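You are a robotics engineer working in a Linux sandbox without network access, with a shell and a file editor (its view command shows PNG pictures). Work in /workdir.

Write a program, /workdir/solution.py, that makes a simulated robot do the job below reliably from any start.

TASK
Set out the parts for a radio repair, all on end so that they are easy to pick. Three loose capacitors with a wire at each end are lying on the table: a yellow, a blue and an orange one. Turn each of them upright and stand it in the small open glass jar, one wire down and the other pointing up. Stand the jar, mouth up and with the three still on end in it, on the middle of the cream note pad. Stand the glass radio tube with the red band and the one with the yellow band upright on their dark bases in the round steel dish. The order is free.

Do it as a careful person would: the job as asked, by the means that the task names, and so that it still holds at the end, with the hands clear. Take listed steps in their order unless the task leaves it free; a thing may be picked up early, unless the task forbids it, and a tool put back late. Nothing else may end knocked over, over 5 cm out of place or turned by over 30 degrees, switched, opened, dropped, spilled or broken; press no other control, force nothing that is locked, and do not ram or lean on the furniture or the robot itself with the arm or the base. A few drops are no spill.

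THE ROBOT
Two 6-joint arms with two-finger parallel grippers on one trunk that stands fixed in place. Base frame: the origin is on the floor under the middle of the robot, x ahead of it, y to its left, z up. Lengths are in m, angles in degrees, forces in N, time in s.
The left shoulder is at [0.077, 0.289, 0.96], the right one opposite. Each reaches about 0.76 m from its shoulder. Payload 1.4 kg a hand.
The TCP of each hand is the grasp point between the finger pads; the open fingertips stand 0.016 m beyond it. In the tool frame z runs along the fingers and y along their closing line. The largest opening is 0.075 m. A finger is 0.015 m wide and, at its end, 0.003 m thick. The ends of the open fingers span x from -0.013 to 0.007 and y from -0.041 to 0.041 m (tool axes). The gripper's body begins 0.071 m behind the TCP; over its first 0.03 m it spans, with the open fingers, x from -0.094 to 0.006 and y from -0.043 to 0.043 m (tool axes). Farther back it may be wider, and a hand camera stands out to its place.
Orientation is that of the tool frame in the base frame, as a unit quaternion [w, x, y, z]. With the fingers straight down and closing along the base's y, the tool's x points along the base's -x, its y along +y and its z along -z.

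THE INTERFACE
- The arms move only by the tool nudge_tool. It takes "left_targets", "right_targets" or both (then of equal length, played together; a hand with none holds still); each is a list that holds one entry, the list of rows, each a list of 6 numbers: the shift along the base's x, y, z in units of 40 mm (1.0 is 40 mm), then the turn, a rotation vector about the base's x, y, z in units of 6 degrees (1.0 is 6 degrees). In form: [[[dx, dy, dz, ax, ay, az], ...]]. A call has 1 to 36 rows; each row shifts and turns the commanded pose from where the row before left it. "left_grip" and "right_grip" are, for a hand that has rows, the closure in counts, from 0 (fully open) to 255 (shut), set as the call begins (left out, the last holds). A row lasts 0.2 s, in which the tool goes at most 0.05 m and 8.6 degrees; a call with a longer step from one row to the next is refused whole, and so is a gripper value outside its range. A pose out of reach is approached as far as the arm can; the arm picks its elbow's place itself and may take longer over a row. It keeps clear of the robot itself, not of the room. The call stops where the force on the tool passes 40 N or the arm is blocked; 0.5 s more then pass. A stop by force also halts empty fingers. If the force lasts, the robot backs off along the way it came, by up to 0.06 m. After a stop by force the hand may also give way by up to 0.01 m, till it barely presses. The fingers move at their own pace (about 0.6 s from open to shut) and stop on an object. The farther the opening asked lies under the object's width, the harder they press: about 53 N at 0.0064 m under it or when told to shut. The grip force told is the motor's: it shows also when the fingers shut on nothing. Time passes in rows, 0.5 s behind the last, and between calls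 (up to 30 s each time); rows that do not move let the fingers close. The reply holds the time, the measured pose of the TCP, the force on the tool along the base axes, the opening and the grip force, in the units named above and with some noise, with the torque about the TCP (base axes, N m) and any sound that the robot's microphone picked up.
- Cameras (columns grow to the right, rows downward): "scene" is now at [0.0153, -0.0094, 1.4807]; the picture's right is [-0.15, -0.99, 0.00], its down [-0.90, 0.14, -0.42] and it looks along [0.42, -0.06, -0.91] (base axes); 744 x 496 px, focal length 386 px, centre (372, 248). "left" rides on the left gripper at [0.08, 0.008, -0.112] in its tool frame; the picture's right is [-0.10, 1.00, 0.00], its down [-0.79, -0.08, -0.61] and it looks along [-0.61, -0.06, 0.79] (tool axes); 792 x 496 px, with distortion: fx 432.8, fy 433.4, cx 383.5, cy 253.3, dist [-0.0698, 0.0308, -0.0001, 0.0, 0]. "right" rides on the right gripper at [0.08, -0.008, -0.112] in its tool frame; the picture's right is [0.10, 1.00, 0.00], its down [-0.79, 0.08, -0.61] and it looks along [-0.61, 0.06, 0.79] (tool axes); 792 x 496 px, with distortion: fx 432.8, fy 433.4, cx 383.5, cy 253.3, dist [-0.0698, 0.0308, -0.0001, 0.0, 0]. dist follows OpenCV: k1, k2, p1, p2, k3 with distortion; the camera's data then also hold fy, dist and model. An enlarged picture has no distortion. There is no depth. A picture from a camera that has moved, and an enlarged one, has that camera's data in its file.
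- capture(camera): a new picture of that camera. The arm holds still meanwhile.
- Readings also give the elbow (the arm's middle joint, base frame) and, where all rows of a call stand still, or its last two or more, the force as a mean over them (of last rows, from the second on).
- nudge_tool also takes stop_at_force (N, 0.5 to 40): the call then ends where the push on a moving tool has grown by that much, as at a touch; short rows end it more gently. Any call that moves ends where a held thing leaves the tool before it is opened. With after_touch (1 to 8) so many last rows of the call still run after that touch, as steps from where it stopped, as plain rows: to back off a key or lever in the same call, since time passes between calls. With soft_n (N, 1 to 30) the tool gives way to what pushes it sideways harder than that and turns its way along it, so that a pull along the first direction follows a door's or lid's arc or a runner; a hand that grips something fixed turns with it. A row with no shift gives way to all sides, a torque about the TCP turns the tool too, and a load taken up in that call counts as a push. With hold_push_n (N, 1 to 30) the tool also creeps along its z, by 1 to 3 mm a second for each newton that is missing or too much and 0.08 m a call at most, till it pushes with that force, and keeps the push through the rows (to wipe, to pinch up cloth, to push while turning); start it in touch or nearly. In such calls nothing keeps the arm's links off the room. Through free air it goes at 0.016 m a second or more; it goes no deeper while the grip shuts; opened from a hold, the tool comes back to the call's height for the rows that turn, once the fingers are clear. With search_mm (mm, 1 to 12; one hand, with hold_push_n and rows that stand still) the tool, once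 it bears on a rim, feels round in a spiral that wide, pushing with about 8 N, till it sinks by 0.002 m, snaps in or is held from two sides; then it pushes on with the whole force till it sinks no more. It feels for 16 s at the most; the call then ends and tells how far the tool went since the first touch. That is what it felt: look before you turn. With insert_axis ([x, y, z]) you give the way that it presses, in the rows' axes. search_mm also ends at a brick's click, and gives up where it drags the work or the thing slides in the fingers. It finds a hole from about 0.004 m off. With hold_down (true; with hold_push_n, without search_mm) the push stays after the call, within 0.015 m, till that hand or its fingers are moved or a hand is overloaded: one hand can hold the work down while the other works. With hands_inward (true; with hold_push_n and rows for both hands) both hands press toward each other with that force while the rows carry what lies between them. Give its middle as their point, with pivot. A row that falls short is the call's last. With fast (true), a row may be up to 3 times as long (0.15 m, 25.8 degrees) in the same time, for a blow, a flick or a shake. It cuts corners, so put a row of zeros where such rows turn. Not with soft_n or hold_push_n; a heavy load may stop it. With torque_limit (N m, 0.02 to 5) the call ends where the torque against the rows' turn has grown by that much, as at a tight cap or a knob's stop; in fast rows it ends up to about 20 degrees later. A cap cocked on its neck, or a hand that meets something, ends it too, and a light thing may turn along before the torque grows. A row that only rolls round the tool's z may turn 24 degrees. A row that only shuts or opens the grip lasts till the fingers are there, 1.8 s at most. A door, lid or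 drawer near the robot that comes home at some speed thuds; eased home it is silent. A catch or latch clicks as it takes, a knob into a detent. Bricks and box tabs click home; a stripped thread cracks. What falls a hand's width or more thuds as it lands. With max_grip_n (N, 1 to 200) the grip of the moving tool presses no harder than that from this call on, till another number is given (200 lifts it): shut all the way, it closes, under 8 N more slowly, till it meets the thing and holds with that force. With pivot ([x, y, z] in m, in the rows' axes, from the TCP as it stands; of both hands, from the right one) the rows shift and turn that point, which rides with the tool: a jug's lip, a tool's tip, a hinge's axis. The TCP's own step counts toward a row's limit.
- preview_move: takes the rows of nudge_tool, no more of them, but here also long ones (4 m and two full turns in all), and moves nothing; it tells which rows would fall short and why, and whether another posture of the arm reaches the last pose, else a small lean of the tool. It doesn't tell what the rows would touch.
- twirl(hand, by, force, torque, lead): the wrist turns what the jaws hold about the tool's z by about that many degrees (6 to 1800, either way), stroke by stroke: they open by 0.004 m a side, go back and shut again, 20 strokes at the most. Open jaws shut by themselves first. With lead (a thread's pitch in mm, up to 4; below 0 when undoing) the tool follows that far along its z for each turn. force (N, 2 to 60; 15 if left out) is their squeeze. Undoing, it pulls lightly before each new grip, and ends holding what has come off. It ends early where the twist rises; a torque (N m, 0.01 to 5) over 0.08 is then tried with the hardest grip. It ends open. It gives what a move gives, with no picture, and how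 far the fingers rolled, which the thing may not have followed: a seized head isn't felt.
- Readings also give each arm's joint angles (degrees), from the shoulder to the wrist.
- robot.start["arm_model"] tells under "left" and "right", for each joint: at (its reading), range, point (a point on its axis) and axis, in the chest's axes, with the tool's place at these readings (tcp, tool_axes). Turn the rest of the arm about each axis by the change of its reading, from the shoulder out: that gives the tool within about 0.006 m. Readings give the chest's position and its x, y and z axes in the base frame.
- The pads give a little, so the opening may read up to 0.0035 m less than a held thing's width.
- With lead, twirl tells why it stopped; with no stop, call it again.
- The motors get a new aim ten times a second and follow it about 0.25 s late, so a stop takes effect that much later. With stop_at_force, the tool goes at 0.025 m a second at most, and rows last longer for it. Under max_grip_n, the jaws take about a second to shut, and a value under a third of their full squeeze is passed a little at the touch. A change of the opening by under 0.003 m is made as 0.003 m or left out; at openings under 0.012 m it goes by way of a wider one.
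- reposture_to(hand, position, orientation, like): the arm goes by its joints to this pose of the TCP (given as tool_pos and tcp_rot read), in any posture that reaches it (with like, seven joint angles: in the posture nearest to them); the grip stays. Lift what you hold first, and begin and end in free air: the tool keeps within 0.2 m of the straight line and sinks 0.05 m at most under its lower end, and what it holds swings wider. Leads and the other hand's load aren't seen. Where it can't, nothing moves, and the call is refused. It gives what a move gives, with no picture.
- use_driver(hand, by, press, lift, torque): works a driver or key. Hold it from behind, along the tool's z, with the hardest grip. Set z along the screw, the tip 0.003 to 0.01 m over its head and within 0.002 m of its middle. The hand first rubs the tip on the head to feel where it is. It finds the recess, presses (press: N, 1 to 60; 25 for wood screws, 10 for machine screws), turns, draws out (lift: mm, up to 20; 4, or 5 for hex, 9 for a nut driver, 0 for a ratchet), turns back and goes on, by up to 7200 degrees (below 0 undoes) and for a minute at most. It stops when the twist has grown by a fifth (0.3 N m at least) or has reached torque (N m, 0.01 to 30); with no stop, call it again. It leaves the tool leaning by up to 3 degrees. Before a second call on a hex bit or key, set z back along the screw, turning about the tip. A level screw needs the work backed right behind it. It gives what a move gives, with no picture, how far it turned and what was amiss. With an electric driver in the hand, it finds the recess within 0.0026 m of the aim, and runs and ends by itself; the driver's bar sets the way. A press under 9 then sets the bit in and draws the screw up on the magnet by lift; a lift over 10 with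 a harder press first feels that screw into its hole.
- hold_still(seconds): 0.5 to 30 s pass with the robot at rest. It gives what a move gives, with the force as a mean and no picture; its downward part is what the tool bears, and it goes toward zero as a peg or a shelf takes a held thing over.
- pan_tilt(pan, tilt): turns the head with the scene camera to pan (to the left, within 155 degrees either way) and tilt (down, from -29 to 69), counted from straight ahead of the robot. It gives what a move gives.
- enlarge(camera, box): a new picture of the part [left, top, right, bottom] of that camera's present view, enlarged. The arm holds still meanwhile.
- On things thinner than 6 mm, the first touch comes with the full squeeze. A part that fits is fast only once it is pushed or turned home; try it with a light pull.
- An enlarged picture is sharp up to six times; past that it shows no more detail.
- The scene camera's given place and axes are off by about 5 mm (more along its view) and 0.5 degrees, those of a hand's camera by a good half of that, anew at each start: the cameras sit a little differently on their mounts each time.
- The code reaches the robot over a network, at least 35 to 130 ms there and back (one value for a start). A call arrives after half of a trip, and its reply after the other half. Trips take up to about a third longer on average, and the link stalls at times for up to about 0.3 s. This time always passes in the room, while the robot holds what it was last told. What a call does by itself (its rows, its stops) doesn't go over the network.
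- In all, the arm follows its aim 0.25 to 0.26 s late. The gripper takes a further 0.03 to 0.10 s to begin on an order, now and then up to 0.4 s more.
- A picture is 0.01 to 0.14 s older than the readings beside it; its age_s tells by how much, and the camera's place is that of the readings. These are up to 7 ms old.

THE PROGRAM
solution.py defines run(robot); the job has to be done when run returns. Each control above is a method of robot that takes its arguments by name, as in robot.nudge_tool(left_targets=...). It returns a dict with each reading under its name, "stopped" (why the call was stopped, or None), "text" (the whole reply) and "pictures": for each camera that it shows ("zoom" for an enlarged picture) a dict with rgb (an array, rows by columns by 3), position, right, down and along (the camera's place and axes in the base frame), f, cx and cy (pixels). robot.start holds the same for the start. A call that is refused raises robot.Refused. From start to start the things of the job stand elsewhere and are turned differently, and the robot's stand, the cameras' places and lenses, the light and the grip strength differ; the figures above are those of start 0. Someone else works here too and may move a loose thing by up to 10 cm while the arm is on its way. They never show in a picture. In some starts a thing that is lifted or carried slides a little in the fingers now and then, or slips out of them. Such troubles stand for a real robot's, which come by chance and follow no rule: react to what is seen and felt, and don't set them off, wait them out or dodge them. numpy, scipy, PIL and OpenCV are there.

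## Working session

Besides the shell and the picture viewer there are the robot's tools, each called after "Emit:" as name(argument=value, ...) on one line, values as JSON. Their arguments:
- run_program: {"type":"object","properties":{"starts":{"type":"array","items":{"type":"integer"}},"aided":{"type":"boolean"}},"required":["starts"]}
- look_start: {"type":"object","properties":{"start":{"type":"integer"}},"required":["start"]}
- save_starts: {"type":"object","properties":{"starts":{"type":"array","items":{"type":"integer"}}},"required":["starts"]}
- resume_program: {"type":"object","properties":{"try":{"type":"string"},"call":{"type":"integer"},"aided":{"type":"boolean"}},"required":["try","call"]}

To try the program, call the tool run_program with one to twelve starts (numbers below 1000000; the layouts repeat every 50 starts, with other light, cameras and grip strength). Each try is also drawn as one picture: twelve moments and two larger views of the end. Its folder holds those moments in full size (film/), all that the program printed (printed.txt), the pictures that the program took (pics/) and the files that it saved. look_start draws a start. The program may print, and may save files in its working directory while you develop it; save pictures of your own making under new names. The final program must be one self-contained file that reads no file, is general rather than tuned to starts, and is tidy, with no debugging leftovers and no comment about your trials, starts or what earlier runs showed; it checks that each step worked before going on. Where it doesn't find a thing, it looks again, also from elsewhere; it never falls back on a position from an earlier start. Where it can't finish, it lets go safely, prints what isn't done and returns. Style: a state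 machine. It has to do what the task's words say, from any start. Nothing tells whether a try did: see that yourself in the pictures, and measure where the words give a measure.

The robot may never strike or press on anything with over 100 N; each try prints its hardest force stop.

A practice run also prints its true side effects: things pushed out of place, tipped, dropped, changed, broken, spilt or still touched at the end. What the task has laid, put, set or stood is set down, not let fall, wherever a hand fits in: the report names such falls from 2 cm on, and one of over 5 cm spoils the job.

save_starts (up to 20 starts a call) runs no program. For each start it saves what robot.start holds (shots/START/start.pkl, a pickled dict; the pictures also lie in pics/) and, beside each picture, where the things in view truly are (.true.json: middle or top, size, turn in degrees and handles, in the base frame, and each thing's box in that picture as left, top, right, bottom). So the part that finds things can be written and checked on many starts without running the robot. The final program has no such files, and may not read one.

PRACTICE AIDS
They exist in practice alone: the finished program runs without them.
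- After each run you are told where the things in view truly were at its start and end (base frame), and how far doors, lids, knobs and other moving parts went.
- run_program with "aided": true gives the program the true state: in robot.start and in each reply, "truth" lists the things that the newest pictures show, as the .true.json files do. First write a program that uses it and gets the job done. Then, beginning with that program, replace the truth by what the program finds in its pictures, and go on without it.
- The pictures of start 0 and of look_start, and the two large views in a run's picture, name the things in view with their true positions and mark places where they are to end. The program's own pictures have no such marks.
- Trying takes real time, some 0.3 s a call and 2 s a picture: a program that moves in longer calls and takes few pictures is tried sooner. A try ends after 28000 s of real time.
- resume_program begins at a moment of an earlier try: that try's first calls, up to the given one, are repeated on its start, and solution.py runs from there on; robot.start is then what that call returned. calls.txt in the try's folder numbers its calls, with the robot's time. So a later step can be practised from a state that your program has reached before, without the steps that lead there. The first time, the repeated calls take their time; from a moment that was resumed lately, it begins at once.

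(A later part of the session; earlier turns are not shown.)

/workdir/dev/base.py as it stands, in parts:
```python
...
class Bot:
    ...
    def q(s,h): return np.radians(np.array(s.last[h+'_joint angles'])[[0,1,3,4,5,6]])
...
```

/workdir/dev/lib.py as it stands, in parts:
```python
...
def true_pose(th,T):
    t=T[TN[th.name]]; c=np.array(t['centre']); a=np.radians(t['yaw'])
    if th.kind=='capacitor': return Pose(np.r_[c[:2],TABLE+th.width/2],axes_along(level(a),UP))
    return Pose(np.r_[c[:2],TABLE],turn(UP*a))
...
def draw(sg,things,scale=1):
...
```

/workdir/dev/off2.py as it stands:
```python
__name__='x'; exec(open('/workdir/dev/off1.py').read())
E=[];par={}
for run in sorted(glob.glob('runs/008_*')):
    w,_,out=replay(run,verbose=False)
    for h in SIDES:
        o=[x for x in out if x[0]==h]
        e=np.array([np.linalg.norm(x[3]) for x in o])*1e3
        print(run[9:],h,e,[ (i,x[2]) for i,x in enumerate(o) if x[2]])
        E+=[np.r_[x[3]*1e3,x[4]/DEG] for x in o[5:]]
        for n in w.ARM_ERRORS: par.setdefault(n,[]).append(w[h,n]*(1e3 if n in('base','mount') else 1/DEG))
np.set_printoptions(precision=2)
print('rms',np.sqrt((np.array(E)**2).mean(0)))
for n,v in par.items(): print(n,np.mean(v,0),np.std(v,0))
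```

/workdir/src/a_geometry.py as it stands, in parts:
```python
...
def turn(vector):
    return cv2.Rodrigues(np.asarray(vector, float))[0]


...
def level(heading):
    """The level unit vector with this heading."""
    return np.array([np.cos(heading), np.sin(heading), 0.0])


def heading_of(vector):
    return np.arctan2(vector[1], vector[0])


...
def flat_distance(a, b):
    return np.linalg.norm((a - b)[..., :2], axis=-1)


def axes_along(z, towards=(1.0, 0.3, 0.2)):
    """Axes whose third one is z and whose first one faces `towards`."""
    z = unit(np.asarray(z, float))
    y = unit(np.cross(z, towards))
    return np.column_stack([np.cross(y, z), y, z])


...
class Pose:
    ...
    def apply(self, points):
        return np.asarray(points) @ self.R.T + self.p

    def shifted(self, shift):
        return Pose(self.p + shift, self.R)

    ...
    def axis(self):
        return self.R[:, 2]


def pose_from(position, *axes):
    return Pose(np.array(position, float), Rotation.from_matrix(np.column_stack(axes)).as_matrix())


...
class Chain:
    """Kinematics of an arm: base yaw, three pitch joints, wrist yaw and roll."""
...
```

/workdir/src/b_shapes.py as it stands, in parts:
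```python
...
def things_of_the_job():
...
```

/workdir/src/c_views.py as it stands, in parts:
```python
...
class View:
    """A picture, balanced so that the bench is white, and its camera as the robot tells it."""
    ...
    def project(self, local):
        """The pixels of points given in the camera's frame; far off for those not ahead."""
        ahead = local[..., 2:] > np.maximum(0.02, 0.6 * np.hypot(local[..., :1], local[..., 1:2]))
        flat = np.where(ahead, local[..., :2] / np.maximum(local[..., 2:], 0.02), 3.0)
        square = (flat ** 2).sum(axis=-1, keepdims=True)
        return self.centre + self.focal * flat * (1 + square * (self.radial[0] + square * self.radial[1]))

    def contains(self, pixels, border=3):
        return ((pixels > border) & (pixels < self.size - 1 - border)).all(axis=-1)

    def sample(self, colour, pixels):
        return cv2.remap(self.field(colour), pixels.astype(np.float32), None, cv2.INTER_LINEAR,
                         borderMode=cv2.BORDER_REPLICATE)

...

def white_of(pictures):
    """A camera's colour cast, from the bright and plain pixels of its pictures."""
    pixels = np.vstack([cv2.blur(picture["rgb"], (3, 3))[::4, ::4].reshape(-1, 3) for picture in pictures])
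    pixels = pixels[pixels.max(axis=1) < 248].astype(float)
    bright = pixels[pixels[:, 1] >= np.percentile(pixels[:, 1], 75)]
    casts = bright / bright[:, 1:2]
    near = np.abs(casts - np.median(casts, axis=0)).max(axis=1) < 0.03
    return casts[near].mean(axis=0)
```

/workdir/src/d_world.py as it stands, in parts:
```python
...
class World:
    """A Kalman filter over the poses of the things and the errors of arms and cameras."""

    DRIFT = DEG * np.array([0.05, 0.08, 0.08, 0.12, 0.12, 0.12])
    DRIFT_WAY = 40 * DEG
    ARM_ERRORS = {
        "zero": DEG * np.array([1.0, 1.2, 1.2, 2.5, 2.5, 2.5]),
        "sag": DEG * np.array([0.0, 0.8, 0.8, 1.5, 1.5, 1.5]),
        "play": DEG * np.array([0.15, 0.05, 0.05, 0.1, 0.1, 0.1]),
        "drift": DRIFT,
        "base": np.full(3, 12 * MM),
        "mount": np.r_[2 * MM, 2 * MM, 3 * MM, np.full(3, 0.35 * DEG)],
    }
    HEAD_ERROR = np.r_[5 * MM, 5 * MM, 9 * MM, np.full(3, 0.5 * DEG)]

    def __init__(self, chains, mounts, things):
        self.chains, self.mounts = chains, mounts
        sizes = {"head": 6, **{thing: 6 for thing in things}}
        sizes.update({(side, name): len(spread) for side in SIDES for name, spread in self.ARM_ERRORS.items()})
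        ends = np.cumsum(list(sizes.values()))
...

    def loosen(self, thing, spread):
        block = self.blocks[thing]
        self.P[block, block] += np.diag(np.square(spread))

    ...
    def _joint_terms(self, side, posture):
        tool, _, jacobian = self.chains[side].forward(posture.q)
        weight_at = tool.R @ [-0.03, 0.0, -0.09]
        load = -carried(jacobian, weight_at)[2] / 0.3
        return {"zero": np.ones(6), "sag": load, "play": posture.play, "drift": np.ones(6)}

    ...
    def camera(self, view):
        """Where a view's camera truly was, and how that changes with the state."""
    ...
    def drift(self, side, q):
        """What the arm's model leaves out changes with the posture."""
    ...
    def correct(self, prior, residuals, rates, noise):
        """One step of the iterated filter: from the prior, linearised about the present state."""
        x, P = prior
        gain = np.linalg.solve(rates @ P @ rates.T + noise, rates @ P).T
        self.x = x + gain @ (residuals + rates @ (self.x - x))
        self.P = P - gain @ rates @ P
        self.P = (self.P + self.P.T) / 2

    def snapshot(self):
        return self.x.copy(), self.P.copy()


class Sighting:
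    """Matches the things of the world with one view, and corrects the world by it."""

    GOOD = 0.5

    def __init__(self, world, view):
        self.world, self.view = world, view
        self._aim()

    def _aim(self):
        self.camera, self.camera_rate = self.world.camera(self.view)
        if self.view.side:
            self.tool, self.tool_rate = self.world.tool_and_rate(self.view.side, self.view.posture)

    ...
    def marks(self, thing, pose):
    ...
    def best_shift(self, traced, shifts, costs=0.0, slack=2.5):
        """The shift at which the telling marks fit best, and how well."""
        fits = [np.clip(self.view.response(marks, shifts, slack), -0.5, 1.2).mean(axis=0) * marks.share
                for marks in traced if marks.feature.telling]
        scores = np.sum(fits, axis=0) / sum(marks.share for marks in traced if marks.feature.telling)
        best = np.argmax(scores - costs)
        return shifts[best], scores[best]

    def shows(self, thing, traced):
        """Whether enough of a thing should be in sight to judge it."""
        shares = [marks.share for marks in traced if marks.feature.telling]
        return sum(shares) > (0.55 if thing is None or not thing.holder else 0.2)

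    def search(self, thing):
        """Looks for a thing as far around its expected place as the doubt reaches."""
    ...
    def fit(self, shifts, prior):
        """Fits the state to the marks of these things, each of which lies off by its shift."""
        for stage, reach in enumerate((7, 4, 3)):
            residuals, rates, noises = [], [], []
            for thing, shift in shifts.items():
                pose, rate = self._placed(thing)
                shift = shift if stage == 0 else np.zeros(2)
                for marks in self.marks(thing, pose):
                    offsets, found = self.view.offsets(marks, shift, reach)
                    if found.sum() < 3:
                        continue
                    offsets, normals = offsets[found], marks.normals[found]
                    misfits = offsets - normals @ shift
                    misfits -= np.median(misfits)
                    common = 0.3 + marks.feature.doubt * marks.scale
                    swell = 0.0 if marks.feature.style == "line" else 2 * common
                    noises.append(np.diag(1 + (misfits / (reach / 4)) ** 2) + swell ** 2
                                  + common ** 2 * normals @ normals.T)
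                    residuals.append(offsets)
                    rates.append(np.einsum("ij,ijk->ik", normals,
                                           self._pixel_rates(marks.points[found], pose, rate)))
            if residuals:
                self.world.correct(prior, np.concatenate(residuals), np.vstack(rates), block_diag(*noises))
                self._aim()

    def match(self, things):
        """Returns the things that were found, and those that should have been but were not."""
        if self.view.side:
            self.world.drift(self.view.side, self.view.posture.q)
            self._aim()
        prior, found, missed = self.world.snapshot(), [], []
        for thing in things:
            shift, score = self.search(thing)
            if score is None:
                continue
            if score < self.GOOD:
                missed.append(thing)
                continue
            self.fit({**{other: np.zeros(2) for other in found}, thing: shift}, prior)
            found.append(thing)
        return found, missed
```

```bash
cd /workdir && python3 - <<'E'
s=open('src/d_world.py').read()
s=s.replace('''        "zero": DEG * np.array([1.0, 1.2, 1.2, 2.5, 2.5, 2.5]),
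        "sag": DEG * np.array([0.0, 0.8, 0.8, 1.5, 1.5, 1.5]),
        "play": DEG * np.array([0.15, 0.05, 0.05, 0.1, 0.1, 0.1]),
        "drift": DRIFT,
        "base": np.full(3, 12 * MM),
''','''        "zero": DEG * np.array([0.7, 0.7, 0.7, 2.5, 2.0, 2.7]),
        "sag": DEG * np.array([0.0, 0.6, 0.6, 1.0, 1.0, 0.0]),
        "lash": DEG * np.array([0.0, 0.0, 0.0, 0.2, 0.2, 0.0]),
        "play": DEG * np.array([0.12, 0.04, 0.04, 0.05, 0.05, 0.1]),
        "drift": DRIFT,
        "base": MM * np.array([11.0, 5.0, 6.0]),
''')
s=s.replace('''        return {"zero": np.ones(6), "sag": load, "play": posture.play, "drift": np.ones(6)}''',
'''        return {"zero": np.ones(6), "sag": load, "lash": np.tanh(load / 0.03), "play": posture.play,
                "drift": np.ones(6)}''')
s=s.replace('''    def loosen(self, thing, spread):
        block = self.blocks[thing]''','''    def loosen(self, key, spread):
        block = self.blocks[key]''')
s=s.replace('''        """One step of the iterated filter: from the prior, linearised about the present state."""
        x, P = prior
        gain = np.linalg.solve(rates @ P @ rates.T + noise, rates @ P).T
        self.x = x + gain @ (residuals + rates @ (self.x - x))
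        self.P = P - gain @ rates @ P
        self.P = (self.P + self.P.T) / 2

    def snapshot(self):
        return self.x.copy(), self.P.copy()
''','''        """One step of the iterated filter; returns how unlikely the prior makes the new state."""
        x, P = prior
        inverse = np.linalg.inv(rates @ P @ rates.T + noise)
        pull = rates.T @ inverse @ (residuals + rates @ (self.x - x))
        self.x = x + P @ pull
        self.P = P - P @ rates.T @ inverse @ rates @ P
        self.P = (self.P + self.P.T) / 2
        return pull @ P @ pull

    def snapshot(self):
        return self.x.copy(), self.P.copy()

    def restore(self, snapshot):
        self.x, self.P = (part.copy() for part in snapshot)
''')
s=s.replace('''        self.world, self.view = world, view
''','''        self.world, self.view = world, view
        self.surprise = 0.0
''')
s=s.replace('''                self.world.correct(prior, np.concatenate(residuals), np.vstack(rates), block_diag(*noises))
''','''                self.surprise = self.world.correct(prior, np.concatenate(residuals), np.vstack(rates),
                                                   block_diag(*noises))
''')
s=s[:s.index("    def match(self, things):")]+'''    def _match_once(self, things):
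        self._aim()
        prior, found, missed = self.world.snapshot(), [], []
        for thing in things:
            shift, score = self.search(thing)
            if score is None:
                continue
            if score < self.GOOD:
                missed.append(thing)
                continue
            self.fit({**{other: np.zeros(2) for other in found}, thing: shift}, prior)
            found.append(thing)
        return found, missed

    def match(self, things):
        """Returns the things that were found, and those that should have been but were not."""
        side = self.view.side
        if side is None:
            return self._match_once(things)
        self.world.drift(side, self.view.posture.q)
        before = self.world.snapshot()
        found, missed = self._match_once(things)
        if missed or self.surprise > self.SURPRISING:
            first, surprised = self.world.snapshot(), self.surprise > self.SURPRISING
            self.world.restore(before)
            self.world.loosen((side, "drift"), 6 * World.DRIFT)
            found_now, missed_now = self._match_once(things)
            if len(found_now) + surprised > len(found):
                return found_now, missed_now
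            self.world.restore(first)
            self._aim()
        return found, missed
'''
s=s.replace("    GOOD = 0.5\n","    GOOD = 0.5\n    SURPRISING = 25\n")
open('src/d_world.py','w').write(s)
s=open('src/c_views.py').read()
s=s.replace('''def white_of(pictures):''','''def stitched(left, right):
    """One picture from two enlargements that lie side by side, at the exposure of the darker."""
    ratio = np.median(left["rgb"][:, -3:].mean(axis=(1, 2)) / (right["rgb"][:, :3].mean(axis=(1, 2)) + 1e-3))
    parts = [left["rgb"] * min(1.0, 1 / ratio), right["rgb"] * min(1.0, ratio)]
    return {**left, "rgb": np.hstack(parts)}


def white_of(pictures):''')
open('src/c_views.py','w').write(s)
E
cat > src/e_survey.py <<'E'


# ---------------------------------------------------------------- finding things

CELL = MM
MAP_X, MAP_Y = np.arange(0.18, 0.80, CELL), np.arange(-0.66, 0.66, CELL)
FAR_EDGE = 0.74


def on_map(row, column, height=0.0):
    return np.stack(np.broadcast_arrays(MAP_X[0] + row * CELL, MAP_Y[0] + column * CELL, TABLE + height), axis=-1)


def disc(radius):
    return cv2.getStructuringElement(cv2.MORPH_ELLIPSE, (2 * round(radius / CELL) + 1,) * 2)


def ring_mean(chart, radius, width):
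    """The mean of a chart over a ring around each of its cells."""
    span = np.arange(-int((radius + width) / CELL), int((radius + width) / CELL) + 1) * CELL
    kernel = np.abs(np.hypot(span[:, None], span) - radius) < width / 2
    return cv2.filter2D(chart, -1, (kernel / kernel.sum()).astype(np.float32))


def peaks(chart, count):
    """The places of a chart's highest peaks."""
    rows, columns = np.nonzero(chart == cv2.dilate(chart, np.ones((21, 21), np.uint8)))
    best = np.argsort(-chart[rows, columns])[:count]
    return on_map(rows[best], columns[best])


def blobs(mask, gap, least, most):
    """The cells of each patch of a mask whose area (m^2) lies in a range, small gaps closed."""
    mask = cv2.morphologyEx(mask.astype(np.uint8), cv2.MORPH_CLOSE, disc(gap))
    _, labels, stats, _ = cv2.connectedComponentsWithStats(mask)
    for label, (left, top, width, height, area) in enumerate(stats):
        if label and least < area * CELL ** 2 < most:
            rows, columns = np.nonzero(labels[top:top + height, left:left + width] == label)
            yield on_map(rows + top, columns + left)


def standing(place, heading=0.0, height=0.0):
    return Pose(np.r_[place[:2], TABLE + height], turn(UP * heading))


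def lying(place, heading, height):
    return Pose(np.r_[place[:2], TABLE + height], axes_along(level(heading), UP))


class Survey:
    """Finds things anywhere in a view: colours and circles propose poses, the marks judge them."""

    SHIFTS = np.stack(np.meshgrid(*[np.arange(-4.0, 4.5)] * 2), axis=-1).reshape(-1, 2)

    def __init__(self, sighting):
        self.sighting, self.view = sighting, sighting.view
        self.lookups = {}

    def chart(self, colour, height):
        """A colour field as a map of the level at this height over the bench."""
        if height not in self.lookups:
            places = on_map(np.arange(len(MAP_X))[:, None], np.arange(len(MAP_Y)), height)
            pixels = self.view.project(self.sighting.camera.inverse().apply(places)).astype(np.float32)
            self.lookups[height] = pixels, self.view.contains(pixels, 0)
        pixels, inside = self.lookups[height]
        return self.view.sample(colour, pixels) * inside

    def best(self, thing, poses):
        """The pose that the picture bears out best, and its score."""
        winner, top = None, Sighting.GOOD
        for pose in poses:
            traced = self.sighting.marks(thing, pose)
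            if pose.p[0] > FAR_EDGE or not self.sighting.shows(thing, traced):
                continue
            shift, score = self.sighting.best_shift(traced, self.SHIFTS, slack=1.8)
            if score > top:
                way = self.sighting.camera.R[:, :2] @ shift / traced[0].scale
                sight = pose.p - self.sighting.camera.p
                winner, top = pose.shifted(way - sight * way[2] / sight[2]), score
        return winner, top

    def pad_poses(self):
        area = PAD_SIZE[0] * PAD_SIZE[1]
        for cells in blobs(self.chart("cream", 5 * MM) > 0.05, 2 * MM, 0.5 * area, 1.6 * area):
            centre, size, angle = cv2.minAreaRect((cells[:, :2] / MM).astype(np.float32))
            yield standing(np.array(centre) * MM, (angle + 90 * (size[0] < size[1])) * DEG)

    def dish_poses(self):
        height, radius = DISH_RIM
        grey = cv2.GaussianBlur(self.chart("grey", height), (0, 0), 1.0)
        edges = np.minimum(np.hypot(*np.gradient(grey)), 0.04).astype(np.float32)
        score = ring_mean(edges, radius, 4 * MM) - ring_mean(edges, radius + 22 * MM, 6 * MM)
        return [standing(place) for place in peaks(score, 3)]

    def jar_poses(self):
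        height, radius = JAR_RING
        olive = np.minimum(self.chart("olive", height), 0.06)
        score = ring_mean(olive, radius, 3 * MM) - np.maximum(ring_mean(olive, radius - 7 * MM, 4 * MM),
                                                              ring_mean(olive, radius + 7 * MM, 4 * MM))
        return [standing(place) for place in peaks(score, 4)]

    def tube_poses(self, thing, floor):
        """Upright or lying, at each patch of the band's colour; `floor` tells the height there."""
        for cells in blobs(self.chart(thing.colour, 30 * MM) > 0.25, 2 * MM, 40 * MM ** 2, 900 * MM ** 2):
            sight = cells.mean(axis=0) + 30 * MM * UP - self.sighting.camera.p
            height = floor(cells.mean(axis=0))
            at_level = lambda z: self.sighting.camera.p + sight * (1 + (z + height - 30 * MM) / sight[2])
            for behind in (8 * MM, 13 * MM):
                yield standing(at_level(31 * MM) + level(heading_of(sight)) * behind, height=height)
            for heading in np.arange(0, 360, 15) * DEG:
                yield lying(at_level(20 * MM) - level(heading) * 32 * MM, heading, height + 15 * MM)

    def capacitor_poses(self, thing, floor):
        for cells in blobs(self.chart(thing.colour, 5 * MM) > 0.3, 2 * MM, 110 * MM ** 2, 900 * MM ** 2):
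            middle = cells.mean(axis=0)
            long_way = np.linalg.svd(cells - middle, full_matrices=False)[2][0]
            for off in (-8 * DEG, 0.0, 8 * DEG):
                yield lying(middle, heading_of(long_way) + off, floor(middle) + thing.width / 2)
E
cat > dev/off9.py <<'E'
exec(open('/workdir/dev/lib.py').read())
for run in sorted(glob.glob('runs/008_*')):
    s,log=pickle.load(open(run+'/log.pkl','rb')); T={t['name']:t for t in s['truth']}
    for n,k,r in log: T.update({t['name']:t for t in r['truth']})
    chest=pose_from(s['chest position'],*s['chest axes']); chains={h:Chain(s['arm_model'][h],chest) for h in SIDES}
    things=things_of_the_job(); w=World(chains,None,things)
    Z=[r['pictures']['zoom'] for n,k,r in log if n=='enlarge']; t0=time.time()
    v=View(stitched(*Z[:2]),white_of(Z[:2])); sv=Survey(Sighting(w,v)); o=[]
    for th in things:
        P=list({'pad':sv.pad_poses,'dish':sv.dish_poses,'jar':sv.jar_poses,'tube':lambda:sv.tube_poses(th,lambda p:0),'capacitor':lambda:sv.capacitor_poses(th,lambda p:0)}[th.kind]())
        tp=true_pose(th,T); p,sc=sv.best(th,P); Sighting.GOOD=-1
        sec=sv.best(th,[q for q in P if flat_distance(q.p,tp.p)>.02 or abs(q.axis@tp.axis)<.8])[1]; Sighting.GOOD=.5
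        o.append('%s %s %.2f/%.2f'%(th.name[:1]+th.kind[:1],'NONE' if p is None else '%2.0f'%(flat_distance(p.p,tp.p)*1e3),sc,sec))
    print(run[14:].ljust(2),' | '.join(o),'%.1fs'%(time.time()-t0))
E
export OMP_NUM_THREADS=1 OPENBLAS_NUM_THREADS=1; python3 dev/off2.py | tail -32 | cut -c1-140 & python3 dev/off9.py > /tmp/9.txt; wait; cat /tmp/9.txt
```

```text
start1 left [3.2 5.4 2.5 1.7 3.1 1.4 0.1 0.9 0.7 0.5 0.8 1.1] []
start1 right [10.5  1.7  2.1  1.4  0.4  1.5] []
start10 left [14.4  3.1  1.6  2.3  9.9  7.7  1.5  3.3  0.6  0.8  3.   2. ] []
start10 right [4.8 1.  0.8 1.2 0.8 0.7 0.2 0.8 0.3 2.3 2.9 1.5] []
start11 left [6.7 5.3 2.7 3.9 0.6 1.1 0.6 1.5 0.7 0.4 1.8 1.1] []
start11 right [9.  3.7 1.3 4.8 1.3 0.4 1.1 1.9 1.6 1.6 2.6 0.8] []
start14 left [3.  4.2 4.3 4.  1.3 0.4 0.7 0.5 1.3 0.7 0.6 1.5] []
start14 right [5.2 2.1 2.9 1.7 1.6 0.5 0.4 0.8 0.3 1.2 1.4 1.2] []
start18 left [8.9 3.3 0.8 1.3 1.7 2.9 0.2 1.  1.3 0.9 1.3 0.7] []
start18 right [5.6 4.3 0.5 1.7 1.  1.  1.5 0.7 1.1 1.1 1.1 1.6] []
start2 left [5.4 3.7 2.2 1.3 1.3 2.6 1.4 1.6 1.4 0.5 1.4 1.2] []
start2 right [6.9 1.5 1.8 6.5 0.5 0.5 1.4 0.8 0.9 0.2 1.2 0.3] []
start21 left [7.1 3.5 3.3 0.9 3.4 1.4 0.3 0.6 1.2 0.5 0.8 0.8] []
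start21 right [11.7  2.5  1.7  1.9  1.3  1.5  0.5  2.1  1.8  0.1  0.4  2.7] []
start26 left [12.8  2.7  2.4  3.   0.5  0.8  0.7  1.2  0.5  1.8  1.1  0.9] []
start26 right [7.5 3.5 2.5 1.5 1.7 1.5 1.2 0.8 0.7 0.8 1.1 0.1] []
start27 left [8.2 4.4 1.5 0.9 3.1 2.8 0.6 2.2 1.3 1.3 1.7 0.7] []
start27 right [5.3 1.8 1.4 3.8 1.  1.3 1.3 2.1 1.8 2.2 0.9 1.5] []
start6 left [10.9  3.4  1.1  4.9  1.6  1.2  1.7  1.   2.5  2.2  1.3  2. ] []
start6 right [1.2 2.2 0.2 1.5 1.1 2.1 2.1 1.  1.3 1.2 0.7 2.4] [(1, ['yellow capacitor'])]
start7 left [6.7 5.  4.9 1.5 1.5 0.7 0.5 1.4 1.1 0.9 1.1 0.4] []
start7 right [5.5 1.2 1.3 2.  2.8 0.9 1.1 0.9 0.1 0.6 0.6 1.3] []
start8 left [8.5 2.1 1.2 0.7 2.3 1.7 0.7 0.3 2.2 1.5 0.6 0.2] []
start8 right [4.3 1.9 3.5 1.6 2.1 1.3 1.5 0.7 0.9 3.5 2.  1. ] []
rms [0.83 0.79 0.95 0.2  0.2  0.13]
zero [-0.1   0.    0.01 -0.2   0.38  0.14] [0.43 0.27 0.32 1.91 1.39 2.34]
sag [0.   0.23 0.12 0.42 0.09 0.  ] [0.   0.21 0.2  0.34 0.64 0.  ]
lash [0.   0.   0.   0.1  0.09 0.  ] [0.   0.   0.   0.1  0.08 0.  ]
play [-0.09 -0.01  0.01 -0.01 -0.   -0.05] [0.03 0.01 0.02 0.02 0.02 0.04]
drift [-0.    0.01  0.01  0.    0.01 -0.  ] [0.03 0.03 0.04 0.06 0.07 0.04]
base [-0.97  0.85  2.17] [8.5  1.71 2.35]
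mount [ 0.03  0.12 -0.23 -0.16 -0.19  0.26] [2.48 1.61 3.68 3.04 3.   2.29]
1  bc  7 1.18/-1.00 | oc  6 1.20/0.32 | yc  6 1.20/0.92 | jj  7 1.20/0.51 | tt  6 1.01/0.44 | tt  5 1.06/0.33 | np  9 1.19/0.46 | dd  5 0.90/0.77 2.0s
10 bc  6 1.20/-1.00 | oc  5 1.20/0.36 | yc  6 1.20/0.90 | jj  5 1.19/0.63 | tt  5 1.04/0.34 | tt  6 1.08/0.40 | np  5 1.20/0.61 | dd  5 0.93/-1.00 1.2s
11 bc 10 1.08/-1.00 | oc 12 1.20/0.37 | yc 12 1.20/0.90 | jj 11 1.19/0.62 | tt 13 1.12/0.60 | tt 14 1.11/0.45 | np 11 1.16/0.48 | dd 14 0.84/-1.00 1.2s
14 bc  7 1.18/-1.00 | oc 10 1.20/0.29 | yc  6 1.19/0.92 | jj  5 1.20/0.67 | tt  7 1.11/0.22 | tt  9 1.08/0.52 | np  7 1.20/0.63 | dd  7 0.93/0.52 1.3s
18 bc  7 1.18/-1.00 | oc 11 1.20/0.34 | yc 10 1.20/0.77 | jj  9 1.20/0.61 | tt 13 1.08/0.25 | tt 12 1.05/0.30 | np  2 1.20/0.63 | dd 18 0.93/0.79 1.4s
2  bc 11 1.11/-1.00 | oc 12 1.20/0.31 | yc 13 1.20/0.66 | jj 14 1.20/0.49 | tt 11 0.98/0.40 | tt 12 1.07/0.57 | np 16 1.20/0.47 | dd 11 0.92/0.75 1.3s
21 bc  7 1.20/-1.00 | oc  4 1.20/0.37 | yc 11 1.20/0.72 | jj  7 1.20/0.53 | tt  9 1.07/0.35 | tt  8 1.04/0.60 | np 15 1.13/0.47 | dd  4 0.96/0.76 1.6s
26 bc 13 1.06/-1.00 | oc 13 1.20/0.32 | yc 14 1.20/0.92 | jj 14 1.20/0.65 | tt 15 1.02/0.34 | tt 16 1.09/1.09 | np 14 1.20/0.45 | dd 13 0.90/0.82 1.4s
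27 bc 14 1.17/-1.00 | oc 14 1.20/0.39 | yc 14 1.20/0.85 | jj 14 1.18/0.58 | tt 14 1.05/0.43 | tt 14 1.09/0.56 | np 15 1.20/0.49 | dd 12 0.96/0.79 1.6s
6  bc  0 1.06/-1.00 | oc  0 1.20/0.31 | yc  1 1.20/0.78 | jj  2 1.20/0.60 | tt  2 1.05/0.42 | tt  2 1.00/0.42 | np  3 1.19/0.47 | dd  1 0.89/0.49 1.3s
7  bc  8 1.14/-1.00 | oc  9 1.20/0.31 | yc  9 1.20/0.63 | jj  9 1.20/0.51 | tt 10 1.06/0.50 | tt 10 1.05/0.56 | np 10 1.20/0.47 | dd 14 0.90/0.77 1.6s
8  bc  9 1.17/-1.00 | oc  9 1.20/0.35 | yc  9 1.20/0.69 | jj  8 1.20/0.57 | tt  9 1.12/0.42 | tt  9 1.06/0.33 | np 10 1.20/0.49 | dd  7 0.87/0.79 1.4s
```

```bash
cd /workdir && cat > dev/off10.py <<'E'
exec(open('/workdir/dev/lib.py').read())
tiles=[]
for run in sorted(glob.glob('runs/008_*')):
    s,log=pickle.load(open(run+'/log.pkl','rb')); T={t['name']:t for t in s['truth']}
    for n,k,r in log: T.update({t['name']:t for t in r['truth']})
    chest=pose_from(s['chest position'],*s['chest axes']); chains={h:Chain(s['arm_model'][h],chest) for h in SIDES}
    things=things_of_the_job(); w=World(chains,None,things)
    Z=[r['pictures']['zoom'] for n,k,r in log if n=='enlarge']; t0=time.time()
    v=View(stitched(*Z[:2]),white_of(Z[:2])); sv=Survey(Sighting(w,v)); o=[]
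    for th in things:
        P=list({'pad':sv.pad_poses,'dish':sv.dish_poses,'jar':sv.jar_poses,'tube':lambda:sv.tube_poses(th,lambda p:0),'capacitor':lambda:sv.capacitor_poses(th,lambda p:0)}[th.kind]())
        tp=true_pose(th,T); p,sec=sv.best(th,[q for q in P if flat_distance(q.p,tp.p)>.02 or abs(q.axis@tp.axis)<.8])
        if sec>.66:
            w.put(th,p,np.ones(6)); im=cv2.copyMakeBorder(draw(sv.sighting,[th]),100,100,100,100,0); u=v.project(v.camera.inverse().apply(p.p)).astype(int)
            r=100 if th.kind=='dish' else 50
            c=cv2.resize(im[u[1]+100-r:u[1]+100+r,u[0]+100-r:u[0]+100+r],(200,200)); cv2.putText(c,'%s %s %.2f'%(run[14:],th.name[:9],sec),(2,12),0,.45,(255,0,0)); tiles.append(c)
while len(tiles)%7: tiles.append(tiles[0]*0)
cv2.imwrite('v.png',np.vstack([np.hstack(tiles[i:i+7]) for i in range(0,len(tiles),7)]))
E
python3 dev/off10.py
```

```text
(no output)
```

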